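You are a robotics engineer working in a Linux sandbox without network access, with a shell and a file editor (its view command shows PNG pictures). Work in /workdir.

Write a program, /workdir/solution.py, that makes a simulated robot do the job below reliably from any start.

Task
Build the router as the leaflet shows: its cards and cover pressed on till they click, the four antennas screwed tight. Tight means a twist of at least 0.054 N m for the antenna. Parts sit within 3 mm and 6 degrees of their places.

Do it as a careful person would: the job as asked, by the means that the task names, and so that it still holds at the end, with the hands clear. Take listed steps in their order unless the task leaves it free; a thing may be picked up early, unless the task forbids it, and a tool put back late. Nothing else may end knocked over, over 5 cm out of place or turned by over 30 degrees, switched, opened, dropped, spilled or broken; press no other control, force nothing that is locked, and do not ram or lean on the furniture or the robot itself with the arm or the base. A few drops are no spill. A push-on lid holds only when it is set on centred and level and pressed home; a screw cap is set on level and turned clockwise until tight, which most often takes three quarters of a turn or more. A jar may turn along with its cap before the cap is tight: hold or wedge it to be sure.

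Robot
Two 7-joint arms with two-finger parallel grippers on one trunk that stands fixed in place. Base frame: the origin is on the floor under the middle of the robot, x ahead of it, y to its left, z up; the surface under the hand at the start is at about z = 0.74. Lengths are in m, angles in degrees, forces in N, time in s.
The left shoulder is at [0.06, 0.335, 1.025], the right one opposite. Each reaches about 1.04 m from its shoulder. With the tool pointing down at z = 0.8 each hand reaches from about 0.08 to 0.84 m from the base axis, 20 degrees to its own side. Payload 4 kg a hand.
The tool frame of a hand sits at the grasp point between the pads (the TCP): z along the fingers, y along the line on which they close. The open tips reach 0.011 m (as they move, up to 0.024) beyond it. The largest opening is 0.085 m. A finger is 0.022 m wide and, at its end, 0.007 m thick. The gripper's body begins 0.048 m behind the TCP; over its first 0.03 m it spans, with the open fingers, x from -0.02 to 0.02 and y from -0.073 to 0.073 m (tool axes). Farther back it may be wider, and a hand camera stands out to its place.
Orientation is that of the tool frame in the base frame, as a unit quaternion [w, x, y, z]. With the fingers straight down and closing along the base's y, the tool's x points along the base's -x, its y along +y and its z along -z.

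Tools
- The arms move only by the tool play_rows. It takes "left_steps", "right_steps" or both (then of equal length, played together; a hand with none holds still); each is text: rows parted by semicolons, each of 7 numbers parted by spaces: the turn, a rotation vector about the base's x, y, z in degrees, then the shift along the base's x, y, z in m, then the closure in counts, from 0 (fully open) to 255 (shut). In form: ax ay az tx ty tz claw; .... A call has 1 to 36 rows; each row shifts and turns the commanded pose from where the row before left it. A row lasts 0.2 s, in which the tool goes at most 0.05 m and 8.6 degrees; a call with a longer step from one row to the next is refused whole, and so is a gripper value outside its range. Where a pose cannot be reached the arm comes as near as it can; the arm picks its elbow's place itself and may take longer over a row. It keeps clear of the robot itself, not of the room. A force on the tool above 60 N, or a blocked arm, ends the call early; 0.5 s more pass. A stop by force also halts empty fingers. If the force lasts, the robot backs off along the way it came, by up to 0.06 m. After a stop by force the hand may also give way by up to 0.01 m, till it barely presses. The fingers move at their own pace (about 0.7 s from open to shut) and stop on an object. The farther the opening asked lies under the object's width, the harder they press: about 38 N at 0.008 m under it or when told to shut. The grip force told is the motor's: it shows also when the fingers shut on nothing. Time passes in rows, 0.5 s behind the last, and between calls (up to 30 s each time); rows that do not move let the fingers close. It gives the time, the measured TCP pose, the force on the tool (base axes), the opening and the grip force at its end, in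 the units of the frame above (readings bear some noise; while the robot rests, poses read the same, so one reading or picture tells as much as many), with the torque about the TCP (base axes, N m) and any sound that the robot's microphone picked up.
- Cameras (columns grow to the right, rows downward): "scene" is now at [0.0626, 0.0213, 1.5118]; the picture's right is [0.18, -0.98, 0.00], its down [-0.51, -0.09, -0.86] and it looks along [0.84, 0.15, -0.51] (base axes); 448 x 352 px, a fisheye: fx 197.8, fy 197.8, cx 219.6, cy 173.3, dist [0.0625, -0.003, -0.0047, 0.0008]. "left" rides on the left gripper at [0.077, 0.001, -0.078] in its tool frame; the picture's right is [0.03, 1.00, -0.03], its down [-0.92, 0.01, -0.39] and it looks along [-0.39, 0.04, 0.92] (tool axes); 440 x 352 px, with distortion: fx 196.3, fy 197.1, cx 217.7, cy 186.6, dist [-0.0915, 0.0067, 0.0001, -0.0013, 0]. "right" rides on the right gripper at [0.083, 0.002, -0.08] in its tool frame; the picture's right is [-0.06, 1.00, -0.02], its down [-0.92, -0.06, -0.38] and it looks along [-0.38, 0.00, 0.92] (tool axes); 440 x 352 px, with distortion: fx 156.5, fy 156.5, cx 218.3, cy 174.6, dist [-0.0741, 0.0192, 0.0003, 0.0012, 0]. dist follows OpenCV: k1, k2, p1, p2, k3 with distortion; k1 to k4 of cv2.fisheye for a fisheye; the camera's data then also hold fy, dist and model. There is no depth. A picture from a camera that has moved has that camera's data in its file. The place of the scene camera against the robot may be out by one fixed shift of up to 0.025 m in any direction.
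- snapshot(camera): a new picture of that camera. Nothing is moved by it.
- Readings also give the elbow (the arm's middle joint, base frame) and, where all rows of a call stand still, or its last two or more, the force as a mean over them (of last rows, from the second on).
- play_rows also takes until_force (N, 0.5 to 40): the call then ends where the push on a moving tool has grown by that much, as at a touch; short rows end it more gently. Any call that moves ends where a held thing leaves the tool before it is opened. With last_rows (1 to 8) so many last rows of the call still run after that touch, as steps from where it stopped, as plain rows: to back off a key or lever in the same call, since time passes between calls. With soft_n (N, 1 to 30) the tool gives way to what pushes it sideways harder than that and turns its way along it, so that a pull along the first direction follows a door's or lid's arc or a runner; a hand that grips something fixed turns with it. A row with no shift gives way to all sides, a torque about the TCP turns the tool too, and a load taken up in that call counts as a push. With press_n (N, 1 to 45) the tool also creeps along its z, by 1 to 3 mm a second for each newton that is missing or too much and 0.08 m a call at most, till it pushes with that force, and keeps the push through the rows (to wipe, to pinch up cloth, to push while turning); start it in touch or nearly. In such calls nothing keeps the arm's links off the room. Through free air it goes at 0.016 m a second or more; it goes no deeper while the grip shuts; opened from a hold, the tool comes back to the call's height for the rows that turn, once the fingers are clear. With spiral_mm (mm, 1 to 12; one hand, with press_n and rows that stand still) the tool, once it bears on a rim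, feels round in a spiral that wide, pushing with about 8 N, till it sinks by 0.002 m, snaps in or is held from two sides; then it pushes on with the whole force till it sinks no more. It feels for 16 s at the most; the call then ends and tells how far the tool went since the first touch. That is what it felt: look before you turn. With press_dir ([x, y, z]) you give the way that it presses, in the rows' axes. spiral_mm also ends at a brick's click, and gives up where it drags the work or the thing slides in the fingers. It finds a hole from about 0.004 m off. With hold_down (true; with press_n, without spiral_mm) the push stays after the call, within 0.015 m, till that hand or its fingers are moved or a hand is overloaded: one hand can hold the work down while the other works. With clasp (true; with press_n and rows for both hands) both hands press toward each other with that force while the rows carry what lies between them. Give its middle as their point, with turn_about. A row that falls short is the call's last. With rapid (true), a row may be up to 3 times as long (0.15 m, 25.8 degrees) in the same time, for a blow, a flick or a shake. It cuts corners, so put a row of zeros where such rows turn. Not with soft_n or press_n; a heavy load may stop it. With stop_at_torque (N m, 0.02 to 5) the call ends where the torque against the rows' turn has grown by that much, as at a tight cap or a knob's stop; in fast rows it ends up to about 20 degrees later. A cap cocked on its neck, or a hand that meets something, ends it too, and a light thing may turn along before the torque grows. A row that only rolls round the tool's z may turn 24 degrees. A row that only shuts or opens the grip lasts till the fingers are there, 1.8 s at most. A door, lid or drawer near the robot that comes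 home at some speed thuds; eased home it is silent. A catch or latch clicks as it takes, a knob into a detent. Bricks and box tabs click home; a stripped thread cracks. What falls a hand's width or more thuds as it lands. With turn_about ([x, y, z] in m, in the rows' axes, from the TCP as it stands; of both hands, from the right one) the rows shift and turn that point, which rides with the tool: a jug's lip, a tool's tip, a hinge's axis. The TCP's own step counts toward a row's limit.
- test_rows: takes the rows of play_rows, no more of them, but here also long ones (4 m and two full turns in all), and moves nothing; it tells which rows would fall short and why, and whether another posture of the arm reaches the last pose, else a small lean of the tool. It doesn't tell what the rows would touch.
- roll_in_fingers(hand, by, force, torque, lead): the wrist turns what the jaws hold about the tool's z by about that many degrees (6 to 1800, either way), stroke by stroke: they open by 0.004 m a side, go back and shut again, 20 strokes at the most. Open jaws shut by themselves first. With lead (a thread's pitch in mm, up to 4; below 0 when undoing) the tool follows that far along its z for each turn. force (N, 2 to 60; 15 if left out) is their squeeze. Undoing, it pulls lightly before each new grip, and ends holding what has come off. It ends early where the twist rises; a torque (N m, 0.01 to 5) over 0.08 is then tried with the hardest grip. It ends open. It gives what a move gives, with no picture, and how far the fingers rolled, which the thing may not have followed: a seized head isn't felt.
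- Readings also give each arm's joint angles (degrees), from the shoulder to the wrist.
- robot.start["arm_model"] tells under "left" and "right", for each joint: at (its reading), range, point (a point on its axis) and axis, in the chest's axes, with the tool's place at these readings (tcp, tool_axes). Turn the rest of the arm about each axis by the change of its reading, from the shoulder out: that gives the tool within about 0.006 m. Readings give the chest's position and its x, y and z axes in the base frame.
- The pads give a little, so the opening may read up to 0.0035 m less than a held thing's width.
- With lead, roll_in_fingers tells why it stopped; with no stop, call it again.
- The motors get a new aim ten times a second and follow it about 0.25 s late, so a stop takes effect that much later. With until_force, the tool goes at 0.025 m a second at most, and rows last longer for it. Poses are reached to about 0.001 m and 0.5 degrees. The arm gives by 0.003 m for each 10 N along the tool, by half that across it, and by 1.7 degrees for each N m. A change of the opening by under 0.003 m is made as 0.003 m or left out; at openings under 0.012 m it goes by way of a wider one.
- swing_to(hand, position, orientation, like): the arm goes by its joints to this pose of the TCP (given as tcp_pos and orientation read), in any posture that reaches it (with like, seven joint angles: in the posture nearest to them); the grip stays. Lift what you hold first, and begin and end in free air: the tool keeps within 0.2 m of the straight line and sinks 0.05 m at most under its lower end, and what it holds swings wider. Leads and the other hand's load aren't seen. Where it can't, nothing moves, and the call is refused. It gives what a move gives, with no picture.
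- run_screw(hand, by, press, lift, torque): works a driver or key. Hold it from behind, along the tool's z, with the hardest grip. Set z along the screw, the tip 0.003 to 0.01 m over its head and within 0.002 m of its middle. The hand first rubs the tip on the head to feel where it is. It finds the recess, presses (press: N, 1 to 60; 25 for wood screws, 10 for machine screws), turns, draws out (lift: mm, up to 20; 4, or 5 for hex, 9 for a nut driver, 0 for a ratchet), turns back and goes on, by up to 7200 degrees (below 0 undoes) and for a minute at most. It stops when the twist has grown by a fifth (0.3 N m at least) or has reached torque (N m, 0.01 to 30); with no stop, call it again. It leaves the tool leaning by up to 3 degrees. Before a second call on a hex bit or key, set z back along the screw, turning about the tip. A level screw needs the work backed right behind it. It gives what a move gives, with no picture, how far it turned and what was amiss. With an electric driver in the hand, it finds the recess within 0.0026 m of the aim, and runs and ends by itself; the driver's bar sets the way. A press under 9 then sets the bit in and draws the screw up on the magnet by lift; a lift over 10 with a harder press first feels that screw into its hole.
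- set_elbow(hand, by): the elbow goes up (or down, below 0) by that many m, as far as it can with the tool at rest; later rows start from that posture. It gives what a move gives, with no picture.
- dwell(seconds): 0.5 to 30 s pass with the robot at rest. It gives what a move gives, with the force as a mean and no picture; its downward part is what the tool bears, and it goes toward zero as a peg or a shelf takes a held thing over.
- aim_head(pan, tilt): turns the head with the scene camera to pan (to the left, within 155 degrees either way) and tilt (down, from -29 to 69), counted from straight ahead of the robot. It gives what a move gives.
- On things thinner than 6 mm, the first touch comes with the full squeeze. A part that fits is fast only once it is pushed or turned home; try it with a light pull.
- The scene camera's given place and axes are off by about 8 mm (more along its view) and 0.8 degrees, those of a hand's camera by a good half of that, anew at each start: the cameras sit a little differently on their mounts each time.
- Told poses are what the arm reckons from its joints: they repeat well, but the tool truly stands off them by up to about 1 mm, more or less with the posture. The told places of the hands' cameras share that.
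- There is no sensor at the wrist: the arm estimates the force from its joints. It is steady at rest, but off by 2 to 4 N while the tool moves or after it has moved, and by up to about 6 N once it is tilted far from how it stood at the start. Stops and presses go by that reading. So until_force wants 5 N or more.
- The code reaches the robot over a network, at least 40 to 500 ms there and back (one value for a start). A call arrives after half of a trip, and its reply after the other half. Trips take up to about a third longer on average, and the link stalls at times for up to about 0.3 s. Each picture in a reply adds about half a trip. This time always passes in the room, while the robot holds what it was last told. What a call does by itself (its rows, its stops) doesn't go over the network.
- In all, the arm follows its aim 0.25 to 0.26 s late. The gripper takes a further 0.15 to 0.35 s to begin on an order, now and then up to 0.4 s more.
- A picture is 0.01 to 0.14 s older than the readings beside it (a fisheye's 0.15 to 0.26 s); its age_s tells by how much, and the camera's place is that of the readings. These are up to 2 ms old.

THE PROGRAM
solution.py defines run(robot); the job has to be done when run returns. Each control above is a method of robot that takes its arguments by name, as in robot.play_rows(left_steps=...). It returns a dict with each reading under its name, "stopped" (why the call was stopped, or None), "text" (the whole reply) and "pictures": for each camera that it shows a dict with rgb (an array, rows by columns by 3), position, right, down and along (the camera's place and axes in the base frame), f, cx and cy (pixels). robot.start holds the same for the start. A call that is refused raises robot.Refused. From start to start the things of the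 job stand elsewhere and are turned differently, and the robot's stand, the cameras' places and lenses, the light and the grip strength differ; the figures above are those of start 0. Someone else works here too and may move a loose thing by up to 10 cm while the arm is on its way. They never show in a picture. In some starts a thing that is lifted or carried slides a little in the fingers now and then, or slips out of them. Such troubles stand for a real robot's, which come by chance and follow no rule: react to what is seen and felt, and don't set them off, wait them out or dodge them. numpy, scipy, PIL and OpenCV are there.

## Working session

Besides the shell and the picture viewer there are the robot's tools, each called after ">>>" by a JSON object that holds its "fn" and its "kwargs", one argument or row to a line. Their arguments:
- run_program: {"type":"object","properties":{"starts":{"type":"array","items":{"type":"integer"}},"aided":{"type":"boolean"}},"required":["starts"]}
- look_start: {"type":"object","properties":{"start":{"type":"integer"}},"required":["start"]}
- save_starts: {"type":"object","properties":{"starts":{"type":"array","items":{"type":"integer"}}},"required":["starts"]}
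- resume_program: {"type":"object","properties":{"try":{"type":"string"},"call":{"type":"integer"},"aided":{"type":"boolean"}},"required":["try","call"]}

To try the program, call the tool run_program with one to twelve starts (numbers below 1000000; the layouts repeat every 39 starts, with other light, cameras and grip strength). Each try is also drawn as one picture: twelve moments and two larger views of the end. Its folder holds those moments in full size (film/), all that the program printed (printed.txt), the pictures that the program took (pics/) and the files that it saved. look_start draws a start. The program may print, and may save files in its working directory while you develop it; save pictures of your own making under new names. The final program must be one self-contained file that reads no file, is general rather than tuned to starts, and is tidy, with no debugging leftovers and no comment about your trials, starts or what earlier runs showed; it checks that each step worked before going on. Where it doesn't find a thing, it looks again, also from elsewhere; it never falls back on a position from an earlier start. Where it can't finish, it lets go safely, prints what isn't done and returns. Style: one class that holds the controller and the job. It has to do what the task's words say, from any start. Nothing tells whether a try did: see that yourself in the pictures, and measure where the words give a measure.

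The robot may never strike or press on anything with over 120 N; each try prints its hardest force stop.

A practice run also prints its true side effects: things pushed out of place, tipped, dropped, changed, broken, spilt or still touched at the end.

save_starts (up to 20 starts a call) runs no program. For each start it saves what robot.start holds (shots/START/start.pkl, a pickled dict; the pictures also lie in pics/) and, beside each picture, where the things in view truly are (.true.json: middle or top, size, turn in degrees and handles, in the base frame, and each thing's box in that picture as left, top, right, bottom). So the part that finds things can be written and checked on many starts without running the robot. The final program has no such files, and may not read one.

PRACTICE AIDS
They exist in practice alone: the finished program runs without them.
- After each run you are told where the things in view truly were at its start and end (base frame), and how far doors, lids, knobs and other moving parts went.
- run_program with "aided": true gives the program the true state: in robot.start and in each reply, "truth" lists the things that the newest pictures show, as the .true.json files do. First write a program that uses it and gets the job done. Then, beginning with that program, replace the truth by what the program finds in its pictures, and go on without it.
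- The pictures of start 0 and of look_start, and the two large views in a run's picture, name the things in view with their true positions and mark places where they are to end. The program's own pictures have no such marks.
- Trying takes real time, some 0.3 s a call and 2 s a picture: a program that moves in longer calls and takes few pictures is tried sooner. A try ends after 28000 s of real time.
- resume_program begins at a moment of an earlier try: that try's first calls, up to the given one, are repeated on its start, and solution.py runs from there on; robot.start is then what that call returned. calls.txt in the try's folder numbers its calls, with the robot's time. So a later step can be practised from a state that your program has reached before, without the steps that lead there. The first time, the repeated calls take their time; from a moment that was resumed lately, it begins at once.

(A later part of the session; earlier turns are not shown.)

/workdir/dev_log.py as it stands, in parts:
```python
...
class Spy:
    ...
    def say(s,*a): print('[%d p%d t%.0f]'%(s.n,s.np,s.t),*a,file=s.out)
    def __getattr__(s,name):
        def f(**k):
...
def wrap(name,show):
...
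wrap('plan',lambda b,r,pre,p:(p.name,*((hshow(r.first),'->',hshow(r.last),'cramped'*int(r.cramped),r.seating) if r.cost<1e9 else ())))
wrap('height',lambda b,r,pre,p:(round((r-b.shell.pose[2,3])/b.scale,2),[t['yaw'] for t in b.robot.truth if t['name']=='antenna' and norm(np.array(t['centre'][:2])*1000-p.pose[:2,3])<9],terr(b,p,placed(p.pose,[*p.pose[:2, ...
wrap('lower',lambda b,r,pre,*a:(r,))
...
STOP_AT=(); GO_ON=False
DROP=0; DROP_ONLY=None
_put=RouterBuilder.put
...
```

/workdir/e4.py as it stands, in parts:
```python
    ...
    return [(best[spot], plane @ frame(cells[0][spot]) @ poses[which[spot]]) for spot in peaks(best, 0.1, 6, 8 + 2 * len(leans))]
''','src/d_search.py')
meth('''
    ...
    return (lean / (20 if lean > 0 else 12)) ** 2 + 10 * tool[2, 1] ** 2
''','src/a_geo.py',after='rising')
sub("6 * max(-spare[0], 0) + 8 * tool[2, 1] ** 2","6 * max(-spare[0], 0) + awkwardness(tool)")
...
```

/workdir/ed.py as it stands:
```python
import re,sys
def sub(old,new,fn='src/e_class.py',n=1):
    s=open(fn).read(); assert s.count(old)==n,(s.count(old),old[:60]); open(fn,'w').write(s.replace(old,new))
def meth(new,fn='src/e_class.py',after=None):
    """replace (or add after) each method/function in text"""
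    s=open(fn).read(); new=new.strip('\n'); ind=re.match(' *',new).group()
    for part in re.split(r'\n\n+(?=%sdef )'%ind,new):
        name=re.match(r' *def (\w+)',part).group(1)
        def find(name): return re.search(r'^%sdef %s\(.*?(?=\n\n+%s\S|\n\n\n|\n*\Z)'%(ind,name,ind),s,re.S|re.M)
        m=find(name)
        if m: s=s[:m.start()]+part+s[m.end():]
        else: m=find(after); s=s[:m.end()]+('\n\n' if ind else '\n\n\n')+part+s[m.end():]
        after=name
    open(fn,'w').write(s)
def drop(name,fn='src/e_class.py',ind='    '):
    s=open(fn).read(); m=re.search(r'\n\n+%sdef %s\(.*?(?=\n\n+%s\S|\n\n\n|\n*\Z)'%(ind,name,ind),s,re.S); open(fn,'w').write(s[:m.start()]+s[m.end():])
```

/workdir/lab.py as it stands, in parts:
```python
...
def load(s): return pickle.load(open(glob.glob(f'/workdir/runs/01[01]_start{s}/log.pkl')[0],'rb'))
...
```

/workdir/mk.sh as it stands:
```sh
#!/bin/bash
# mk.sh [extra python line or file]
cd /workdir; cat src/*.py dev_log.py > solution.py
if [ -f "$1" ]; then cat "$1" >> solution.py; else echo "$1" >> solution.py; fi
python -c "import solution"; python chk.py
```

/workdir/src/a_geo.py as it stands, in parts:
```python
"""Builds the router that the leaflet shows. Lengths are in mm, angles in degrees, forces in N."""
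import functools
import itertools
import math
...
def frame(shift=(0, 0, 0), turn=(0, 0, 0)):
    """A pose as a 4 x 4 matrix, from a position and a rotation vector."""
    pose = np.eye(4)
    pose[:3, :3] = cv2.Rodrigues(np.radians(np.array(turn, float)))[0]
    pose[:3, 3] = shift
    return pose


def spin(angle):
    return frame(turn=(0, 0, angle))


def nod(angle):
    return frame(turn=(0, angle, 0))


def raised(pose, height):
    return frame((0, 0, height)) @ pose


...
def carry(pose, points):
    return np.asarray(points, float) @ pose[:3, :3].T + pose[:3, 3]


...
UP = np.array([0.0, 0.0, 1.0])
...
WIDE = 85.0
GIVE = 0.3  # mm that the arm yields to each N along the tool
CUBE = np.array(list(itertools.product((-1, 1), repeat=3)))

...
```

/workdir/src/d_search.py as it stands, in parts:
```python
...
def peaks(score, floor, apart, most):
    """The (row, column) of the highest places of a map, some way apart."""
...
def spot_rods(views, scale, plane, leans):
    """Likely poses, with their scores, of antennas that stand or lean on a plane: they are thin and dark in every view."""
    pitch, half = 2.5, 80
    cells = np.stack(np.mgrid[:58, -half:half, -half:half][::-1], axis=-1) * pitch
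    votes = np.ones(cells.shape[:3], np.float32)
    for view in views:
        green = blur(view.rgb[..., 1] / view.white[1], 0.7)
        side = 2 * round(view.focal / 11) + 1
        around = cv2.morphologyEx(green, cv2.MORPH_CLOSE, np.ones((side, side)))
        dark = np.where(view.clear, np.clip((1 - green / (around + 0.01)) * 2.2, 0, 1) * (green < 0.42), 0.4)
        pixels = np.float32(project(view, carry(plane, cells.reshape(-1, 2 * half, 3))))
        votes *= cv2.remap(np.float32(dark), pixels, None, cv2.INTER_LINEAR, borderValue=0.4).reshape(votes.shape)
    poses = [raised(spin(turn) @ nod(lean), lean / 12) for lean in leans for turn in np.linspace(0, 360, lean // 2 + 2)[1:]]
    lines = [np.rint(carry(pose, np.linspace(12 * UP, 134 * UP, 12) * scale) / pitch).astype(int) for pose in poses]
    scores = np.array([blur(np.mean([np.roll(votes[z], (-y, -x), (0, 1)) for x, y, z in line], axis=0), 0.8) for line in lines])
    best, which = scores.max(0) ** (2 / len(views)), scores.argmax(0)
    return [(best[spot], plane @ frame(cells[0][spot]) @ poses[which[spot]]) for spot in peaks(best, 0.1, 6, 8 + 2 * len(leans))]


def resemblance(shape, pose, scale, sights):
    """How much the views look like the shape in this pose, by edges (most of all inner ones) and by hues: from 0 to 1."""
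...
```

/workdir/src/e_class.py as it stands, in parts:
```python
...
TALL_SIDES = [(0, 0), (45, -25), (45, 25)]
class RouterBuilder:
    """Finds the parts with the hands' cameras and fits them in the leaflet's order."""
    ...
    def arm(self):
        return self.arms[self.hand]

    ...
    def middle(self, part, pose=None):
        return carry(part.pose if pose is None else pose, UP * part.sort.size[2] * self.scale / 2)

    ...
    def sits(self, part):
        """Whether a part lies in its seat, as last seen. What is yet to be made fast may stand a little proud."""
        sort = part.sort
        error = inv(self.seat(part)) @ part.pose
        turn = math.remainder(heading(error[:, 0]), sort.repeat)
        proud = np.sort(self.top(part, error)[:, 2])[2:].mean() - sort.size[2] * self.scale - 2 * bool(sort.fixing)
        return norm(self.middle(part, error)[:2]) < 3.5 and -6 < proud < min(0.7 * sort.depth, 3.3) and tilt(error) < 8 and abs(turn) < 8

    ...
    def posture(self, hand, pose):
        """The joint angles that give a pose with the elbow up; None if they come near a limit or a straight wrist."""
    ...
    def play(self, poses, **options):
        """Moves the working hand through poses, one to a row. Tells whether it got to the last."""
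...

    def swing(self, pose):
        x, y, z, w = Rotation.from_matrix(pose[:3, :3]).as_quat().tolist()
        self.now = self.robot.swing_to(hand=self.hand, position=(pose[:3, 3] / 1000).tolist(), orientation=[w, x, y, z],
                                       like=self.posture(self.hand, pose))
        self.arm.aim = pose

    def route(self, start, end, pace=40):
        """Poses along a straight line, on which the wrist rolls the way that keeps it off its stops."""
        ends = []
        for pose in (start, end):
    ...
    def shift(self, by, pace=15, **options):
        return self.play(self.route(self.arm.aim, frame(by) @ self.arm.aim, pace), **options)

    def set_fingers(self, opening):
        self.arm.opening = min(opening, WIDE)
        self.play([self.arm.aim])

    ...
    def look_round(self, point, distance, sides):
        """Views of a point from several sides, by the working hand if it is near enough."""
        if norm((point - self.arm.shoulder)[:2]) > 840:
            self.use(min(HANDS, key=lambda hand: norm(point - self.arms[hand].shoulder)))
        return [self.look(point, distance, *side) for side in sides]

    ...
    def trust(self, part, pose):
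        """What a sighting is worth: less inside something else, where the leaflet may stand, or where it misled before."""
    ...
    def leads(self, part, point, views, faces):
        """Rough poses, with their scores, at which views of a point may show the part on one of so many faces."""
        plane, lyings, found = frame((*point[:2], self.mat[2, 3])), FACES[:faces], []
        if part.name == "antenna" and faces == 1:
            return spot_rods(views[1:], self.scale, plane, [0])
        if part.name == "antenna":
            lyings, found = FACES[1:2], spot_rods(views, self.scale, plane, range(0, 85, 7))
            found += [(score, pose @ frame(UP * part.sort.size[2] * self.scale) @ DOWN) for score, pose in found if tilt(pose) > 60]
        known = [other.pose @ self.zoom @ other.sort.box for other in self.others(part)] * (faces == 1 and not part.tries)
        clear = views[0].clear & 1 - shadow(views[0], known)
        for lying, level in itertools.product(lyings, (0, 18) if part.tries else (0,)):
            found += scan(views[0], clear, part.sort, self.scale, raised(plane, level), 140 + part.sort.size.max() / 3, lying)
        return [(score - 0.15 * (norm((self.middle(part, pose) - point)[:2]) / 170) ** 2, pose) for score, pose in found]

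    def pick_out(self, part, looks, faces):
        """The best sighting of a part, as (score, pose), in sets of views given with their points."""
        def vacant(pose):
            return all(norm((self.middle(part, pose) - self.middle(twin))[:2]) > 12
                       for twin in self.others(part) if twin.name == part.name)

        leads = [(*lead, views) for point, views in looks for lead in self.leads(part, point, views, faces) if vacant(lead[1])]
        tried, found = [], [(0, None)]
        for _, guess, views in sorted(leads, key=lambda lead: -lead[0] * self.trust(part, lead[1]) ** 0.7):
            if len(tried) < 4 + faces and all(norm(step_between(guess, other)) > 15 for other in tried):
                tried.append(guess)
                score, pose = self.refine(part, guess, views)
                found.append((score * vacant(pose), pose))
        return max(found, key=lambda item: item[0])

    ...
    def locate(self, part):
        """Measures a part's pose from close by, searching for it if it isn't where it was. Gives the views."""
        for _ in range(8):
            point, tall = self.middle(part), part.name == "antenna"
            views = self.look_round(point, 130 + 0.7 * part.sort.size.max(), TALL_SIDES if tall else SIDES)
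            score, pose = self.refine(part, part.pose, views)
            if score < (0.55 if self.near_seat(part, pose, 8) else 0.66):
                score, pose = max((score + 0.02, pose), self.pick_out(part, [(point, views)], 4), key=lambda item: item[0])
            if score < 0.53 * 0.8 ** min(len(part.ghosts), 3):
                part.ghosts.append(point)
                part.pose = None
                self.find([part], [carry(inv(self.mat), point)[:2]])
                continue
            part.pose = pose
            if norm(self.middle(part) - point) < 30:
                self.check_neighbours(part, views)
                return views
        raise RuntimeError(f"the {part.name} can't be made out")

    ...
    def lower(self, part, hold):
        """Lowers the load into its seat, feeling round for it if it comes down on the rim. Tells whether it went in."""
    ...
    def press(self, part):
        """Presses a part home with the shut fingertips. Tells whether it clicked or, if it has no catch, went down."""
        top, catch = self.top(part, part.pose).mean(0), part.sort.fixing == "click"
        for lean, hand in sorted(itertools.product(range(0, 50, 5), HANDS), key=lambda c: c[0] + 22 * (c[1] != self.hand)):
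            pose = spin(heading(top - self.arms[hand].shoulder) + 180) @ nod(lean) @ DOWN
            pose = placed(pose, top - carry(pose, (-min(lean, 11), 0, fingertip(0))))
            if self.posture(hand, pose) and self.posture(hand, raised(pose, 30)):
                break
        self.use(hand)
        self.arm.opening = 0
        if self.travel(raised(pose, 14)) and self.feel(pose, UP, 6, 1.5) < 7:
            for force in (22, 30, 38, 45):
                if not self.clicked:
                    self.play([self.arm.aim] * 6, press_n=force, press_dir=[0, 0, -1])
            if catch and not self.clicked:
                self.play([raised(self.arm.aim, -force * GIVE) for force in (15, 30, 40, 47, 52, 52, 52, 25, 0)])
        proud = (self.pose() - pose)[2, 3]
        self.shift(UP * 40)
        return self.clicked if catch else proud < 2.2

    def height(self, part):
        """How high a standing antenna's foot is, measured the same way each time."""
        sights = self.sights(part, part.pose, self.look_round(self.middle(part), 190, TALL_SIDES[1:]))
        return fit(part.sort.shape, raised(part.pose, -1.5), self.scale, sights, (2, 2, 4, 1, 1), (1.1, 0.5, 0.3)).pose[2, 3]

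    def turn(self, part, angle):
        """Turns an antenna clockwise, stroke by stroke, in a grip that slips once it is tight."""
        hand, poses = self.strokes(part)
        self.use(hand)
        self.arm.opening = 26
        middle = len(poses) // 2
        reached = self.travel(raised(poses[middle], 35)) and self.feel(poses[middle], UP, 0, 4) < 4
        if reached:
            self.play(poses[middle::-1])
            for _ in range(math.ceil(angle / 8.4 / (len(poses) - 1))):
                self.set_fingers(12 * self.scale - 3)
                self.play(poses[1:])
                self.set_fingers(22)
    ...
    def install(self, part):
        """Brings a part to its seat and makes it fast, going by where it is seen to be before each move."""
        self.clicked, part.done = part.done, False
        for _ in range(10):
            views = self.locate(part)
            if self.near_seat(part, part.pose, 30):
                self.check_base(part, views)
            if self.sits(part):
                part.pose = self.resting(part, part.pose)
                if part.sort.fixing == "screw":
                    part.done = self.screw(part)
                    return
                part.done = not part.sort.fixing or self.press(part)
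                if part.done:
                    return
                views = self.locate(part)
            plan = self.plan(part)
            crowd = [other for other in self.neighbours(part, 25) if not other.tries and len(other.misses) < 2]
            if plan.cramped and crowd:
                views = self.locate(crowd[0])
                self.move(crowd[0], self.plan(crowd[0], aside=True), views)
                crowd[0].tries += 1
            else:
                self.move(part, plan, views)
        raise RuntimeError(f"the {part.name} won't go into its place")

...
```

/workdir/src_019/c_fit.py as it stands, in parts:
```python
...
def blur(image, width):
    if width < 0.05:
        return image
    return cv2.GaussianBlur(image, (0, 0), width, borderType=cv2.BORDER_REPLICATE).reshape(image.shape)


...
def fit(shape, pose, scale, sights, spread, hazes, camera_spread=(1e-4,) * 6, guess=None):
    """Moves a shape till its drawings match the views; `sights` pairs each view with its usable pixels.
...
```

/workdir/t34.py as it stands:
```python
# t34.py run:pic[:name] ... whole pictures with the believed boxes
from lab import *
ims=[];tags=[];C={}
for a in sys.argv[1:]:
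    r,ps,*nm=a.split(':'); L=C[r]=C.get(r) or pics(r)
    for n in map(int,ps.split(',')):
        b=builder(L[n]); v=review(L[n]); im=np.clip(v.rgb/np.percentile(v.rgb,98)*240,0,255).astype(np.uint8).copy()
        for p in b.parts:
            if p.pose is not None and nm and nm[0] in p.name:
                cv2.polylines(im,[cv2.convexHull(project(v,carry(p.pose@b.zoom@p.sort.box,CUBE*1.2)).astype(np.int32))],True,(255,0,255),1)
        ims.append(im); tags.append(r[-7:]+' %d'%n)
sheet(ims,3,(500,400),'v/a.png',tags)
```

```bash
cd /workdir && cat > e5.py <<'E'
from ed import *
F='src/d_search.py'
sub('''    poses = [raised(spin(turn) @ nod(lean), lean / 12) for lean in leans for turn in np.linspace(0, 360, lean // 2 + 2)[1:]]
    lines = [np.rint(carry(pose, np.linspace(12 * UP, 134 * UP, 12) * scale) / pitch).astype(int) for pose in poses]
    scores = np.array([blur(np.mean([np.roll(votes[z], (-y, -x), (0, 1)) for x, y, z in line], axis=0), 0.8) for line in lines])
    best, which = scores.max(0) ** (2 / len(views)), scores.argmax(0)
    return [(best[spot], plane @ frame(cells[0][spot]) @ poses[which[spot]]) for spot in peaks(best, 0.1, 6, 8 + 2 * len(leans))]
''','''    poses = [spin(turn) @ frame(np.multiply((-70, 0, 6), nod(lean)[0, 2] * scale)) @ nod(lean)
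             for lean in leans for turn in np.linspace(0, 360, lean // 2 + 2)[1:]]
    lines = [np.rint(carry(pose, np.linspace(12 * UP, 134 * UP, 12) * scale) / pitch).astype(int) for pose in poses]
    scores = np.array([blur(np.mean([np.roll(votes[z], (-y, -x), (0, 1)) for x, y, z in line], axis=0), 0.8) for line in lines])
    best, which = scores.max(0), scores.argmax(0)
    return [(best[spot], plane @ frame(cells[0][spot]) @ poses[which[spot]]) for spot in peaks(best, 0.1, 6 + max(leans) / 8, 8)]
''',F)
sub("-lead[0] * self.trust(part, lead[1]) ** 0.7)","-lead[0] * self.trust(part, lead[1]) ** 0.3)")
sub("len(tried) < 4 + faces and","len(tried) < 3 + 2 * faces and")
sub("range(0, 85, 7)","range(0, 80, 7)")
E
python e5.py; python chk.py; time python t35.py runs/019_*
```

```text
13 anten p159 true t90 got 0.83 e1 t90 R-21/12(8)>R75/12(19)t0 7+1s
13 anten p203 true t90 got 0.72 e2 t90 NONE 8+1s
13 anten p335 true t90 got 0.80 e1 t90 L15/13(3)>L15/13(3)t90 R-15/12(4)>R75/12(18)t0 8+2s
19 small p78 true t88 got 0.65 e2 t85 L-27/22(9)>L60/22(13)t0 16+1s
19 light p157 true t90 got 0.87 e2 t90 R0/20(3)>R0/20(3)t90 L-30/56(10)>L60/56(14)t0 15+2s
2 light p174 true t90 got 0.72 e2 t90 R15/54(11)>R15/54(4)t90 R-30/54(10)>R60/54(14)t0 15+2s
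2 cover p437 true t7 got 0.60 e1 t7 R7/20(1)>R0/20(1)t0 22+0s
2 anten p449 true t33 got 0.80 e1 t33 R23/12(2)>R-10/12(1)t0 8+0s
2 anten p519 true t98 got 0.74 e3 t99 L-17/12(5)>L90/12(25)t0 7+2s
2 anten p531 true t103 got 0.77 e2 t103 L-19/13(4)>L0/13(3)t90 L-30/13(9)>L60/13(13)t0 6+3s
4 light p114 true t90 got 0.90 e1 t90 R0/19(3)>R0/19(3)t90 L-30/54(10)>L60/54(14)t0 15+2s
54 red c p57 true t23 got 0.43 e133 t175 NONE 23+1s
54 yello p98 true t0 got 0.58 e2 t0 L20/30(2)>L20/30(3)t0 21+0s
54 light p133 true t90 got 0.80 e1 t88 L-2/20(3)>L0/20(3)t90 L60/55(14)>L-30/55(10)t0 18+2s
54 cover p234 true t10 got 0.53 e3 t10 L-10/20(1)>L0/20(1)t0 30+0s
54 anten p500 true t90 got 0.68 e3 t90 L15/12(16)>L0/12(3)t90 L-30/13(9)>L60/13(12)t0 5+3s

real	6m30.813s
user	12m14.297s
sys	0m3.225s
```

```bash
cd /workdir && for s in 19 6; do awk '/=== install red/{f=1} /=== install yellow/{f=0} f' runs/019_start$s/moves.txt | grep -E "press|heard|feel" | tail -14 | sed -E 's/ t[0-9]+\]//; s/  +/ /g; s/, .press_dir.: \[0, 0, -1\]//' | cut -c1-170; done; grep -h "heard" runs/01[589]_*/moves.txt | grep snap | grep -o "'press_n': [0-9]*" | sort | uniq -c;  grep -h "press_n': \(22\|30\|38\|45\)" runs/018_*/moves.txt | sed -E "s/.*press_n': ([0-9]+).*\} (.*)F (\[[^]]*\]).*/\1 \2 \3/" | awk '{print $1, $NF}' | tr -d ']' | sort -n | awk '{a[$1]=a[$1]" "int($2)} END{for(k in a)print k":"a[k]}'
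```

```text
[159 p54 feel [-0.04 -0.04 0.76 0.03 -0.12 -0.12]
[167 p55 feel [ 0.17 0.69 0.69 -0.15 -0.05 0.43]
[178 p58 feel [ 0.72 -0.07 2.18 0.1 -0.13 -0.22]
[179 p58 play_ r {'press_n': 15} {} F [-3.5, -1.2, 15.2] M [-0.56, -0.02, -0.07] [666.2 121.1 801. ] w 0.0 31.1
[181 p58 press red card False
[196 p62 feel [ 0.22 -0.28 -0.33 0.23 0.05 0.06]
[204 p63 feel [ 0.25 -0.06 2.53 0.34 0.3 -0.19]
[205 p63 play_ l {'press_n': 8, 'spiral_mm': 3} stopped in row 3 (left hand): it sank and bears again, or is held from two sides; the comm {'the left tool went since the 
[216 p66 feel [ 0.95 -0.14 2.55 -0.13 -0.09 -0.04]
[217 p66 play_ l {'press_n': 15} {} F [-3.0, 1.0, 15.9] M [0.31, 0.21, -0.04] [659.6 116.2 800.3] w 0.0 30.8
[218 p66 play_ l {} {'heard': 'snap'} F [-0.2, 1.6, 14.7] M [0.22, 0.29, -0.08] [660.3 116.3 799. ] w 0.0 31.2
[219 p66 press red card True
[181 p61 feel [-0.53 0.09 -0.02 0.01 -0.1 -0.11]
[188 p62 feel [ 0.67 0.08 1.5 0.12 -0.14 -0.02]
[199 p65 feel [-0.18 -0. 1.65 -0.47 0. -0.26]
[200 p65 play_ l {'press_n': 15} {} F [-4.5, 2.1, 15.8] M [0.08, -0.04, -0.08] [629. 30.5 793.8] w 0.0 33.9
[202 p65 press red card False
[215 p69 feel [ 0.69 -0.37 0.62 -0.12 0.27 0.02]
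[223 p70 feel [ 0.41 -0.2 1.86 0.25 -0.16 -0.02]
[234 p73 feel [-0.18 1.16 1.56 -0.19 0.17 -0.24]
[235 p73 play_ l {'press_n': 15} {} F [-3.2, 4.1, 14.6] M [-0.06, 0.19, -0.14] [629.8 30.9 793.7] w 0.0 34.4
[236 p73 play_ l {} {'heard': 'snap'} F [-2.2, 2.4, 13.4] M [-0.13, 0.2, -0.09] [629.6 30.4 792.6] w 0.0 33.7
[237 p73 press red card True
      5 'press_n': 22
     22 'press_n': 26
      6 'press_n': 30
     15 'press_n': 32
     19 'press_n': 38
      2 'press_n': 45
30: 29 29 29 30 30 30 31
38: 37 37 37 38 38 38
45: 44
```

```bash
cd /workdir && sed -n 176,182p runs/019_start19/calls.txt | cut -c1-150; cat > solution.py <<'E'
def run(robot):
    def go(tag,rows,**k):
        r=robot.play_rows(right_steps=";".join("0 0 0 0 0 %f 255"%(z/1000) for z in rows),**k)
        print(tag,r['right_ft_force'],round(r['right_tcp_pos'][2]*1000,1),r.get('heard'),(r['stopped'] or '')[:60]); return r
    r=go('p15',[0]*6,press_n=15,press_dir=[0,0,-1]); print([l for l in r['text'].split('\n') if not l.startswith(('left_','right_','chest','head'))])
    go('still',[0]*3)
    go('down3',[-3,0])
    go('up3',[3,0])
    go('up3',[3,0])
    go('p15',[0]*6,press_n=15,press_dir=[0,0,-1])
    for i in range(9):
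        r=go('down2',[-2,0])
        if r['right_ft_force'][2]>53: break
    go('up',[10,10,10])
E
```

```text
176 398.4 s play_rows
177 401.6 s play_rows
178 403.6 s play_rows
179 405.5 s play_rows
180 408.0 s play_rows
181 409.4 s play_rows
182 410.9 s play_rows
```

>>> {"fn": "resume_program", "kwargs": {
  "try": "019_start19",
  "call": 178
}}

```text
start 19: the program ran to its end; ended at 424 s after 16 calls; force stops 0; side effects: wifi card red is still touched; picture: runs/020_start19/film.png
truly, at the start (base frame, m): main board middle [0.497, -0.22, 0.769], turned 41.0 degrees; copper heat sink middle [0.617, -0.254, 0.763], turned 46.0 degrees; small heat sink middle [0.753, -0.321, 0.761], turned -152.0 degrees; small heat sink middle [0.584, -0.103, 0.761], turned 56.0 degrees; cooling fan middle [0.595, -0.304, 0.76], turned 80.0 degrees; backup battery middle [0.641, -0.105, 0.763], turned -2.0 degrees; light guide middle [0.719, -0.109, 0.764], turned 111.0 degrees; blue radio card middle [0.667, -0.199, 0.758], turned 128.0 degrees; red radio card middle [0.727, -0.237, 0.758], turned 16.0 degrees; yellow radio card middle [0.572, -0.361, 0.758], turned -144.0 degrees; router cover middle [0.523, 0.359, 0.769], turned -90.0 degrees; antenna middle [0.681, 0.43, 0.823], turned -120.0 degrees; antenna middle [0.69, 0.381, 0.823], turned -107.0 degrees; antenna middle [0.699, 0.309, 0.823], turned -154.0 degrees; antenna middle [0.689, 0.274, 0.823], turned -88.0 degrees; teal router board middle [0.6, 0.074, 0.757], turned -88.0 degrees
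truly, at the end (base frame, m): main board middle [0.635, 0.101, 0.772], turned -89.0 degrees; copper heat sink middle [0.617, -0.254, 0.763], turned 46.0 degrees; small heat sink middle [0.753, -0.32, 0.761], turned -152.0 degrees; small heat sink middle [0.584, -0.103, 0.761], turned 56.0 degrees; cooling fan middle [0.596, -0.303, 0.76], turned 80.0 degrees; backup battery middle [0.641, -0.105, 0.763], turned -2.0 degrees; light guide middle [0.719, -0.109, 0.764], turned 111.0 degrees; blue radio card middle [0.658, 0.164, 0.77], turned 91.0 degrees; red radio card middle [0.659, 0.119, 0.771], turned 92.0 degrees; yellow radio card middle [0.573, -0.361, 0.758], turned -144.0 degrees; router cover middle [0.524, 0.36, 0.769], turned -90.0 degrees; antenna middle [0.681, 0.43, 0.823], turned -120.0 degrees; antenna middle [0.691, 0.381, 0.823], turned -107.0 degrees; antenna middle [0.7, 0.309, 0.823], turned -154.0 degrees; antenna middle [0.689, 0.274, 0.823], turned -88.0 degrees; router shell middle [0.641, 0.077, 0.767], turned -88.0 degrees
p15 [-3.3, -1.2, 15.2] 800.9 None 
['time_s: 405.5', "right joints allow a turn about the tool's z of: [190.0, -180.0]"]
still [-2.4, -0.7, 14.8] 800.9 None 
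down3 [-3.7, -1.7, 18.0] 800.8 None 
up3 [-2.4, -0.7, 14.7] 800.9 None 
up3 [0.0, 1.1, 11.0] 801.0 None 
p15 [-1.5, -0.2, 15.4] 800.9 None 
down2 [-2.0, -0.6, 16.4] 801.2 None 
down2 [-2.9, -1.2, 18.6] 801.2 None 
down2 [-3.9, -2.0, 21.0] 801.1 None 
down2 [-4.9, -2.7, 23.2] 801.1 None 
down2 [-5.8, -3.4, 25.5] 801.0 None 
down2 [-7.2, -3.5, 27.8] 800.8 None 
down2 [-8.2, -4.3, 30.0] 800.7 None 
down2 [-9.2, -5.1, 32.4] 800.7 None 
down2 [-10.1, -5.8, 34.7] 800.6 None 
up [0.5, 2.7, 3.1] 801.1 None
```

```bash
cd /workdir && awk '/^\[/{p=substr($2,2)+0} p>=506' runs/019_start54/moves.txt | grep -v "refine\|line_up" | sed -E 's/ t[0-9]+\]//; s/  +/ /g' | cut -c1-200 | head -14; cat runs/019_start54/printed.txt | tail -5; ls runs/019_start54 | head -30 | tr '\n' ' '; python t34.py 019_start54:503,504,506:ant 019_start13:347,348,349:ant
```

```text
[1435 p506 sits antenna False [-35.46 120.71 -21.87] 90.0 -2.1
[1435 p506 plan antenna left cost 21.7 w 12 open 21 lean 15 -> left cost 9.7 w 12 open 21 lean 15 cramped False
[1438 p507 play_ l {} {'left hand out of reach, approached as far as the arm can': 'row 2 (row 2: the arm is stretched; short by 0.004 m and 6.0 degrees)'} F [0.2, -2.6, -0.1] M [0.33, 0.05, 0.15] [79
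[1439 p507 play_ l {} {'left hand out of reach, approached as far as the arm can': 'row 1 (row 1: joint 4 at its end (1 is at the shoulder); short by 0.006 m and 4.0 degrees)'} F [-0.5, -2.6, 0.7] M [
[1440 p507 play_ l {} {'left hand out of reach, approached as far as the arm can': 'row 1 (row 1: joint 4 at its end (1 is at the shoulder); short by 0.011 m and 6.0 degrees)'} F [-0.6, -1.6, 0.5] M [
[1441 p507 play_ l {'until_force': 6} stopped in row 21 (left hand): the force on the tool changed by as much as was asked; the {'left hand out of reach, approached as far as the arm can': 'row 20 (ro
[1442 p507 play_ l {'until_force': 6} {} F [-1.0, -2.6, 3.2] M [0.55, -0.03, 0.23] [805.1 171.2 768.3] w 0.0205 0.1
[1442 p507 feel [-6.76 0.03 -2.03 0.07 -5.51 -0.08]
[1444 p507 take antenna True 12.2 [ 13. 83. 38. 1. -37. 91. 76.]
[1445 p507 play_ l {} {'left hand out of reach, approached as far as the arm can': 'row 1 (row 1: joint 4 at its end (1 is at the shoulder); short by 0.037 m and 0.0 degrees)'} F [0.4, -3.0, -0.8] M [
[1446 p507 play_ l {} {'left hand out of reach, approached as far as the arm can': 'row 2 (row 2: joint 4 at its end (1 is at the shoulder); short by 0.038 m and 0.0 degrees)'} F [-0.4, -1.8, -0.9] M 
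[1447 p507 play_ l {} {'left hand out of reach, approached as far as the arm can': 'row 3 (row 3: joint 4 at its end (1 is at the shoulder); short by 0.015 m and 0.0 degrees)'} F [0.6, -1.9, -0.8] M [
[1447 p507 FAILED ^^^^^^^^^^^
 like=self.posture(self.hand, pose))
RuntimeError: the antenna won't go into its place
antenna FAILED Refused(got["refused"])
Refused: it found no way there; nothing moved
The router is built.
wall 4672 sim 3515 pics 507
calls.txt film film.png moves.txt pics pics.pkl printed.txt solution.py state_115.pkl state_1403.pkl state_153.pkl state_261.pkl state_313.pkl state_342.pkl state_361.pkl state_391.pkl state_494.pkl state_534.pkl state_585.pkl state_64.pkl state_665.pkl state_731.pkl state_788.pkl state_903.pkl state_939.pkl 
```

View /workdir/v/a.png

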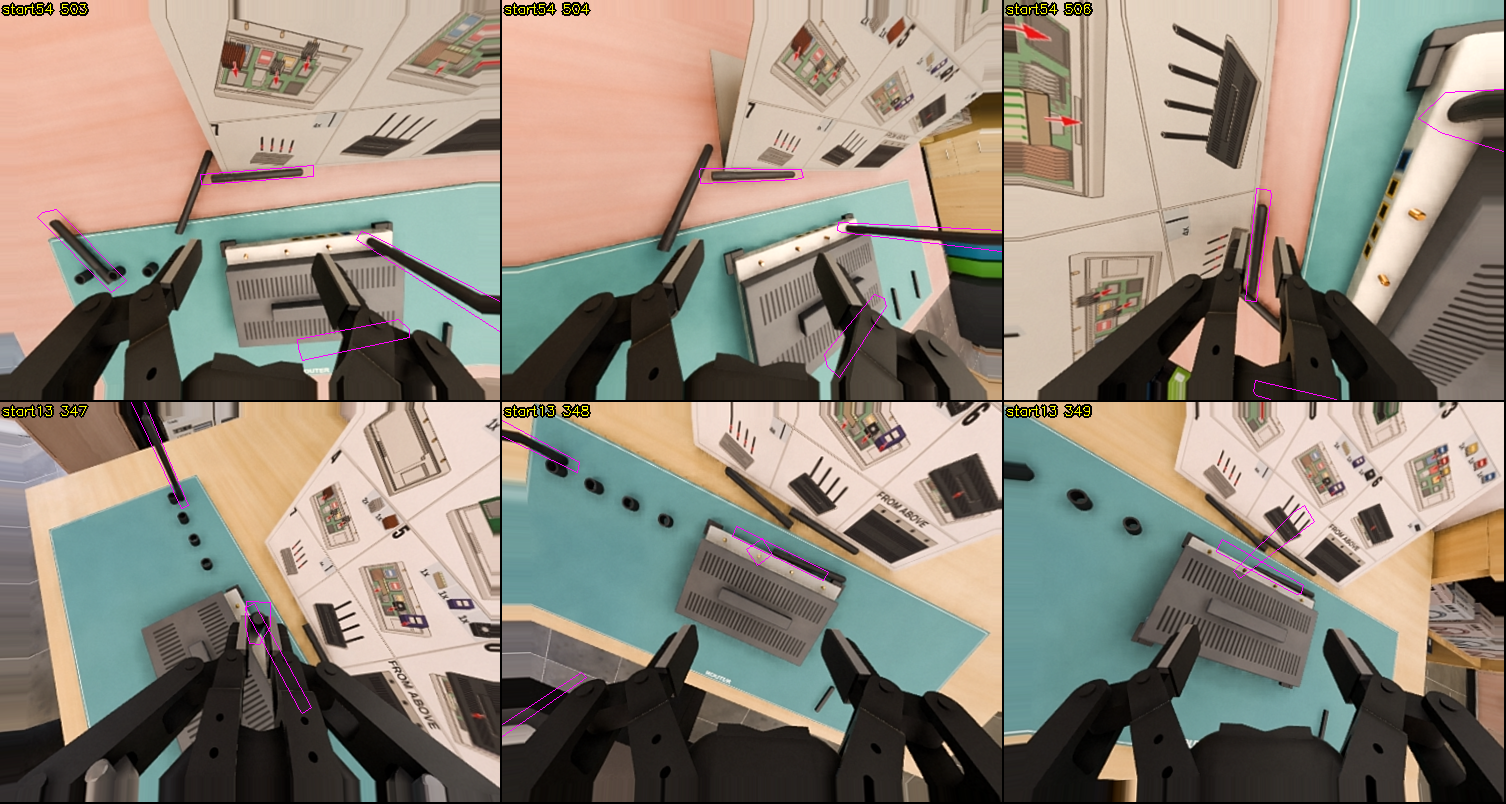

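```bash
cd /workdir && cat > e6.py <<'E'
from ed import *
meth('''
    def swing(self, pose):
        """Goes to a pose by the joints, which brings the arm back into its usual posture, if it finds a way."""
        x, y, z, w = Rotation.from_matrix(pose[:3, :3]).as_quat().tolist()
        with contextlib.suppress(self.robot.Refused):
            self.now = self.robot.swing_to(hand=self.hand, position=(pose[:3, 3] / 1000).tolist(), orientation=[w, x, y, z],
                                           like=self.posture(self.hand, pose))
            self.arm.aim = self.pose() if self.now["stopped"] else pose
''')
sub("import functools\n","import contextlib\nimport functools\n",'src/a_geo.py')
sub("GIVE = 0.3  # mm that the arm yields to each N along the tool\n","",'src/a_geo.py')
sub('''            if catch and not self.clicked:
                self.play([raised(self.arm.aim, -force * GIVE) for force in (15, 30, 40, 47, 52, 52, 52, 25, 0)])
        proud = (self.pose() - pose)[2, 3]
        self.shift(UP * 40)
''','''            for _ in range(8):
                if catch and not self.clicked and norm(self.now[f"{hand}_ft_force"]) < 53:
                    self.shift(-UP * 1.5)
        proud = (self.pose() - pose)[2, 3]
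        for _ in range(3):
            if (self.pose() - pose)[2, 3] < 20:
                self.shift(UP * 40)
''')
meth('''
    def height(self, part):
        """How high a standing antenna's foot is, measured the same way each time; None if it isn't there."""
        sights = self.sights(part, part.pose, self.look_round(self.middle(part), 190, TALL_SIDES[1:]))
        pose = fit(part.sort.shape, raised(part.pose, -1.5), self.scale, sights, (2, 2, 4, 1, 1), (1.1, 0.5, 0.3)).pose
        return pose[2, 3] if resemblance(part.sort.shape, pose, self.scale, sights) > 0.4 else None

    def screw(self, part):
        """Screws an antenna on till more turning takes it no lower. Tells whether it went down and came tight."""
        heights = [self.height(part)]
        for angle in (1200, 450, 450, 450):
            if heights[-1] and self.turn(part, angle):
                heights.append(self.height(part))
                if heights[-1] and heights[0] - heights[-1] > 1 and heights[-2] - heights[-1] < 0.4:
                    return True
        return False
''')
sub('''                if part.sort.fixing == "screw":
                    part.done = self.screw(part)
                    return
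                part.done = not part.sort.fixing or self.press(part)
                if part.done:
                    return
                views = self.locate(part)
''','''                part.done = self.screw(part) if threaded else not part.sort.fixing or self.press(part)
                if part.done:
                    return
                views = self.locate(part)
                if threaded and self.sits(part):
                    return
''')
sub('''        self.clicked, part.done = part.done, False
''','''        self.clicked, part.done, threaded = part.done, False, part.sort.fixing == "screw"
''')
E
python e6.py; python chk.py
python - <<'E'
s=open('dev_log.py').read()
s=s[:s.index('DROP=0; DROP_ONLY')]+'''DROP=0; DROP_ONLY=None; EARLY=0.7; SKIP=()
_take=RouterBuilder.take
def _take2(b,part,hold,views):
    rng=np.random.default_rng(int(b.robot.t*1000)); b.fall=None
    if not hasattr(part,'dropped') and (not DROP_ONLY or part.name in DROP_ONLY):
        part.dropped=rng.random()<DROP
        if part.dropped: b.fall=int(rng.integers(0,5) if rng.random()<EARLY else rng.integers(5,9))
    return _take(b,part,hold,views)
RouterBuilder.take=_take2
_play=RouterBuilder.play
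def _play2(b,poses,**k):
    if b.load and getattr(b,'fall',None) is not None:
        if b.fall<len(poses) and not k:
            n,b.fall=b.fall,None; orig=b.robot.r.play_rows; spy=b.robot; f=spy.__getattr__('play_rows'); op=min(b.load.width+12,85)
            def g(**kw):
                key=b.hand+'_steps'; rows=kw[key].split(';')
                kw[key]=';'.join(r if i<n else r.rsplit(' ',1)[0]+' %d'%round(255*(1-op/85)) for i,r in enumerate(rows[:n+5])); del spy.play_rows
                return f(**kw)
            spy.play_rows=g; _play(b,poses[:n+5]); b.set_fingers(op); b.shift(UP*40); b.set_fingers(0); spy.say('DROP',n,len(poses)); return False
        b.fall-=len(poses)
    return _play(b,poses,**k)
RouterBuilder.play=_play2
_ia=RouterBuilder.install_all
RouterBuilder.install_all=lambda b,name: None if name in SKIP else _ia(b,name)
_ci=RouterBuilder.check_inside
RouterBuilder.check_inside=lambda b: None if SKIP else _ci(b)
'''
s=s.replace("wrap('height',lambda b,r,pre,p:(round(","wrap('height',lambda b,r,pre,p:('0 gone',) if r is None else (round(")
open('dev_log.py','w').write(s)
E
./mk.sh "GO_ON=True; DROP=1; DROP_ONLY=('antenna',); EARLY=0.5; SKIP=INSIDE"; python tplan.py | cut -c1-330 | head -8
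```

```text
 0 [690.  49.]  mai:R10/20(2) blu:R10/39(3)L10/28(3) red:R20/33(4)L0/28(3) yel:R10/28(3) sma:R10/20(2) sma:R10/20(2) cop:R20/33(4) lig:R20/52(9) bat:R0/63(3) fan:R0/28(2) cov:L0/19(3) ant:L20/11(3)r14@20 ant:L20/11(3)r14@30 ant:L20/11(3)l16@20 ant:L10/11(2)l18@20 2s
 1 [608.  44.]  mai:R0/22(1) blu:L0/30(3) red:R0/30(2) yel:R0/30(2) sma:R0/22(2) sma:R0/22(2) cop:R0/36(2) lig:R0/9(3) bat:R0/67(4) fan:R0/30(2) cov:L0/20(3) ant:L10/12(2)r26@0 ant:L10/12(2)l20@10 ant:L0/12(2)l26@0 ant:L0/12(2)l26@0 2s
 2 [633. -50.]  mai:R0/21(1) blu:R0/29(3) red:R0/29(2) yel:R0/29(2) sma:R0/21(1) sma:R0/21(2) cop:R0/35(2) lig:R0/9(7) bat:R0/66(4) fan:R0/29(2) cov:R10/20(2) ant:R20/12(3)r26@0 ant:R20/12(3)r26@0 ant:L10/12(2)r18@20 ant:L10/12(2)l20@20 1s
 3 [606.  -7.]  mai:R0/29(2) blu:R0/29(4) red:R0/29(2) yel:R0/29(3) sma:R0/21(2) sma:R0/21(2) cop:R0/35(2) lig:R0/9(4) bat:R10/66(5) fan:R0/29(2) cov:R10/20(2) ant:R20/12(3)r26@0 ant:L10/12(2)r26@0 ant:L10/12(2)l26@0 ant:L0/12(1)l26@0 2s
 4 [612.  44.]  mai:R0/21(1) blu:R10/29(3) red:R0/29(2) yel:R0/29(3) sma:R0/21(2) sma:R0/21(2) cop:R0/34(2) lig:R0/9(3) bat:R0/65(4) fan:R0/29(2) cov:L0/20(2) ant:L10/11(2)r26@0 ant:L10/11(2)l26@0 ant:L0/11(1)l26@0 ant:L0/11(1)l26@0 2s
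 5 [561.  63.]  mai:R0/28(2) blu:R0/28(2) red:R10/28(3) yel:R0/28(3) sma:R0/21(2) sma:R0/21(2) cop:R0/34(2) lig:R0/8(3) bat:R0/64(4) fan:R0/28(2) cov:R10/19(2) ant:L0/11(1)r26@0 ant:L0/11(1)r26@0 ant:L0/11(1)l26@0 ant:L0/11(1)l26@0 2s
 6 [614. -12.]  mai:R0/28(2) blu:R0/28(3) red:R0/28(3) yel:R0/28(2) sma:R0/20(1) sma:R0/20(2) cop:R0/33(2) lig:R0/8(3) bat:R10/63(4) fan:R0/28(2) cov:R10/19(2) ant:R20/11(3)r26@0 ant:L10/11(2)r26@0 ant:L10/11(2)l26@0 ant:L0/11(1)l26@0 2s
 7 [612. -51.]  mai:R0/28(2) blu:R0/28(2) red:R0/28(3) yel:R0/28(3) sma:R10/20(4) sma:R0/20(2) cop:R0/33(2) lig:R0/8(3) bat:R0/63(4) fan:R0/28(2) cov:R0/19(2) ant:R20/11(3)r26@0 ant:L10/11(2)r26@0 ant:L10/11(2)r26@0 ant:L0/11(1)l26@0 2s
```

>>> {"fn": "run_program", "kwargs": {
  "starts": [46,48,49,50],
  "aided": true
}}

```text
start 46: the program ran to its end; ended at 2022 s after 818 calls; force stops 0; side effects: none; picture: runs/021_start46/film.png
truly, at the start (base frame, m): main board middle [0.486, -0.33, 0.753], turned 92.0 degrees; copper heat sink middle [0.68, -0.293, 0.747], turned -57.0 degrees; small heat sink middle [0.764, -0.373, 0.738], turned 149.0 degrees; small heat sink middle [0.745, -0.469, 0.742], turned -153.0 degrees; cooling fan middle [0.61, -0.34, 0.745], turned 157.0 degrees; backup battery middle [0.68, -0.441, 0.748], turned 93.0 degrees; light guide middle [0.638, -0.219, 0.748], turned -63.0 degrees; blue radio card middle [0.566, -0.289, 0.743], turned -80.0 degrees; red radio card middle [0.565, -0.233, 0.743], turned 172.0 degrees; yellow radio card middle [0.592, -0.433, 0.743], turned 175.0 degrees; router cover middle [0.5, 0.214, 0.753], turned -90.0 degrees; antenna middle [0.635, 0.29, 0.804], turned -31.0 degrees; antenna middle [0.639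, 0.262, 0.804], turned -15.0 degrees; antenna middle [0.64, 0.185, 0.804], turned -172.0 degrees; antenna middle [0.656, 0.135, 0.804], turned -88.0 degrees; teal router board middle [0.575, -0.053, 0.742], turned -88.0 degrees
truly, at the end (base frame, m): main board middle [0.486, -0.33, 0.753], turned 92.0 degrees; copper heat sink middle [0.68, -0.293, 0.747], turned -57.0 degrees; cooling fan middle [0.61, -0.34, 0.745], turned 157.0 degrees; backup battery middle [0.68, -0.441, 0.748], turned 93.0 degrees; light guide middle [0.638, -0.219, 0.748], turned -63.0 degrees; blue radio card middle [0.566, -0.289, 0.743], turned -80.0 degrees; red radio card middle [0.565, -0.233, 0.743], turned 172.0 degrees; yellow radio card middle [0.592, -0.433, 0.743], turned 175.0 degrees; router cover middle [0.601, -0.052, 0.77], turned -88.0 degrees; antenna middle [0.701, 0.174, 0.745], turned -145.0 degrees; antenna middle [0.674, -0.021, 0.821], turned 146.0 degrees; antenna middle [0.673, 0.037, 0.821], turned -19.0 degrees; antenna middle [0.678, -0.136, 0.821], turned 28.0 degrees
antenna FAILED go into its place")
RuntimeError: the antenna won't go into its place
Not done: main board, battery, blue card, red card, yellow card, copper heat sink, fan, light guide, small heat sink, small heat sink.
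wall 2246 sim 2022 pics 219

start 48: the program ran to its end; ended at 1702 s after 748 calls; force stops 0; side effects: none; picture: runs/021_start48/film.png
truly, at the start (base frame, m): main board middle [0.491, -0.232, 0.767], turned -93.0 degrees; copper heat sink middle [0.501, -0.356, 0.761], turned -129.0 degrees; small heat sink middle [0.601, -0.108, 0.76], turned 89.0 degrees; small heat sink middle [0.708, -0.226, 0.76], turned -41.0 degrees; cooling fan middle [0.598, -0.333, 0.758], turned -67.0 degrees; backup battery middle [0.694, -0.346, 0.761], turned -92.0 degrees; light guide middle [0.682, -0.099, 0.762], turned 151.0 degrees; blue radio card middle [0.578, -0.214, 0.757], turned 109.0 degrees; red radio card middle [0.735, -0.247, 0.757], turned -46.0 degrees; yellow radio card middle [0.676, -0.297, 0.757], turned 84.0 degrees; router cover middle [0.482, 0.332, 0.767], turned -89.0 degrees; antenna middle [0.613, 0.45, 0.819], turned -20.0 degrees; antenna middle [0.643, 0.391, 0.819], turned 86.0 degrees; antenna middle [0.622, 0.294, 0.819], turned -77.0 degrees; antenna middle [0.644, 0.253, 0.819], turned -87.0 degrees; teal router board middle [0.563, 0.058, 0.755], turned -87.0 degrees
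truly, at the end (base frame, m): main board middle [0.491, -0.231, 0.767], turned -93.0 degrees; copper heat sink middle [0.501, -0.356, 0.761], turned -129.0 degrees; small heat sink middle [0.601, -0.108, 0.76], turned 89.0 degrees; cooling fan middle [0.598, -0.332, 0.758], turned -67.0 degrees; backup battery middle [0.694, -0.346, 0.761], turned -92.0 degrees; light guide middle [0.682, -0.098, 0.762], turned 151.0 degrees; blue radio card middle [0.579, -0.215, 0.757], turned 108.0 degrees; yellow radio card middle [0.677, -0.296, 0.757], turned 84.0 degrees; router cover middle [0.59, 0.06, 0.785], turned -87.0 degrees; antenna middle [0.662, 0.153, 0.837], turned -69.0 degrees; antenna middle [0.665, 0.094, 0.837], turned 31.0 degrees; antenna middle [0.668, 0.034, 0.837], turned -130.0 degrees; antenna middle [0.671, -0.025, 0.837], turned -51.0 degrees
Not done: main board, battery, blue card, red card, yellow card, copper heat sink, fan, light guide, small heat sink, small heat sink.
wall 1886 sim 1702 pics 165

start 49: the program ran to its end; ended at 1836 s after 690 calls; force stops 0; side effects: none; picture: runs/021_start49/film.png
truly, at the start (base frame, m): main board middle [0.5, -0.295, 0.757], turned 48.0 degrees; copper heat sink middle [0.59, -0.169, 0.751], turned -34.0 degrees; small heat sink middle [0.737, -0.309, 0.75], turned 45.0 degrees; small heat sink middle [0.614, -0.458, 0.742], turned 20.0 degrees; cooling fan middle [0.589, -0.392, 0.749], turned 118.0 degrees; backup battery middle [0.711, -0.365, 0.752], turned 112.0 degrees; light guide middle [0.712, -0.266, 0.752], turned 24.0 degrees; blue radio card middle [0.61, -0.307, 0.747], turned -57.0 degrees; red radio card middle [0.674, -0.335, 0.747], turned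 111.0 degrees; yellow radio card middle [0.677, -0.221, 0.747], turned -90.0 degrees; router cover middle [0.53, 0.256, 0.757], turned -92.0 degrees; antenna middle [0.659, 0.356, 0.808], turned 150.0 degrees; antenna middle [0.677, 0.308, 0.808], turned -37.0 degrees; antenna middle [0.687, 0.211, 0.808], turned 149.0 degrees; antenna middle [0.686, 0.172, 0.808], turned -90.0 degrees; teal router board middle [0.598, -0.015, 0.746], turned -90.0 degrees
truly, at the end (base frame, m): main board middle [0.5, -0.294, 0.757], turned 48.0 degrees; copper heat sink middle [0.591, -0.168, 0.751], turned -34.0 degrees; small heat sink middle [0.614, -0.458, 0.742], turned 20.0 degrees; cooling fan middle [0.59, -0.392, 0.749], turned 118.0 degrees; backup battery middle [0.712, -0.365, 0.752], turned 112.0 degrees; blue radio card middle [0.611, -0.307, 0.747], turned -57.0 degrees; red radio card middle [0.674, -0.335, 0.747], turned 111.0 degrees; yellow radio card middle [0.678, -0.221, 0.747], turned -90.0 degrees; router cover middle [0.626, -0.014, 0.774], turned -90.0 degrees; antenna middle [0.7, 0.074, 0.826], turned -80.0 degrees; antenna middle [0.701, 0.016, 0.826], turned 119.0 degrees; antenna middle [0.701, -0.042, 0.826], turned 48.0 degrees; antenna middle [0.701, -0.1, 0.826], turned -106.0 degrees
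Not done: main board, battery, blue card, red card, yellow card, copper heat sink, fan, light guide, small heat sink, small heat sink.
wall 1917 sim 1836 pics 151

start 50: the program ran to its end; ended at 4921 s after 1810 calls; force stops 0; side effects: wifi antenna3 on the floor; picture: runs/021_start50/film.png
truly, at the start (base frame, m): main board middle [0.452, -0.215, 0.754], turned -91.0 degrees; copper heat sink middle [0.641, -0.116, 0.751], turned 30.0 degrees; small heat sink middle [0.484, -0.379, 0.742], turned 7.0 degrees; small heat sink middle [0.658, -0.351, 0.742], turned -9.0 degrees; cooling fan middle [0.635, -0.274, 0.749], turned -115.0 degrees; backup battery middle [0.779, -0.278, 0.75], turned 94.0 degrees; light guide middle [0.662, -0.178, 0.752], turned 92.0 degrees; blue radio card middle [0.565, -0.276, 0.747], turned 16.0 degrees; red radio card middle [0.559, -0.096, 0.747], turned -4.0 degrees; yellow radio card middle [0.738, -0.159, 0.747], turned -163.0 degrees; router cover middle [0.475, 0.346, 0.758], turned -86.0 degrees; antenna middle [0.604, 0.449, 0.809], turned 162.0 degrees; antenna middle [0.608, 0.394, 0.809], turned 171.0 degrees; antenna middle [0.624, 0.35, 0.809], turned -134.0 degrees; antenna middle [0.639, 0.277, 0.809], turned -84.0 degrees; teal router board middle [0.57, 0.08, 0.746], turned -84.0 degrees
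truly, at the end (base frame, m): main board middle [0.451, -0.215, 0.754], turned -90.0 degrees; copper heat sink middle [0.641, -0.116, 0.751], turned 30.0 degrees; small heat sink middle [0.484, -0.379, 0.742], turned 7.0 degrees; small heat sink middle [0.658, -0.351, 0.742], turned -9.0 degrees; cooling fan middle [0.635, -0.274, 0.749], turned -115.0 degrees; backup battery middle [0.78, -0.278, 0.75], turned 95.0 degrees; light guide middle [0.662, -0.178, 0.752], turned 92.0 degrees; blue radio card middle [0.565, -0.276, 0.747], turned 16.0 degrees; red radio card middle [0.559, -0.097, 0.747], turned -4.0 degrees; yellow radio card middle [0.738, -0.159, 0.747], turned -163.0 degrees; router cover middle [0.596, 0.082, 0.775], turned -84.0 degrees; antenna middle [0.609, 0.257, 0.767], turned 7.0 degrees; antenna middle [0.668, 0.12, 0.827], turned 107.0 degrees; antenna middle [0.674, 0.061, 0.827], turned 162.0 degrees; antenna middle [0.115, 0.942, 0.001], turned 52.0 degrees
antenna FAILED go into its place")
RuntimeError: the antenna won't go into its place
antenna FAILED name} can't be made out")
RuntimeError: the antenna can't be made out
Not done: main board, battery, blue card, red card, yellow card, copper heat sink, fan, light guide, small heat sink, small heat sink.
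wall 5593 sim 4921 pics 712
```

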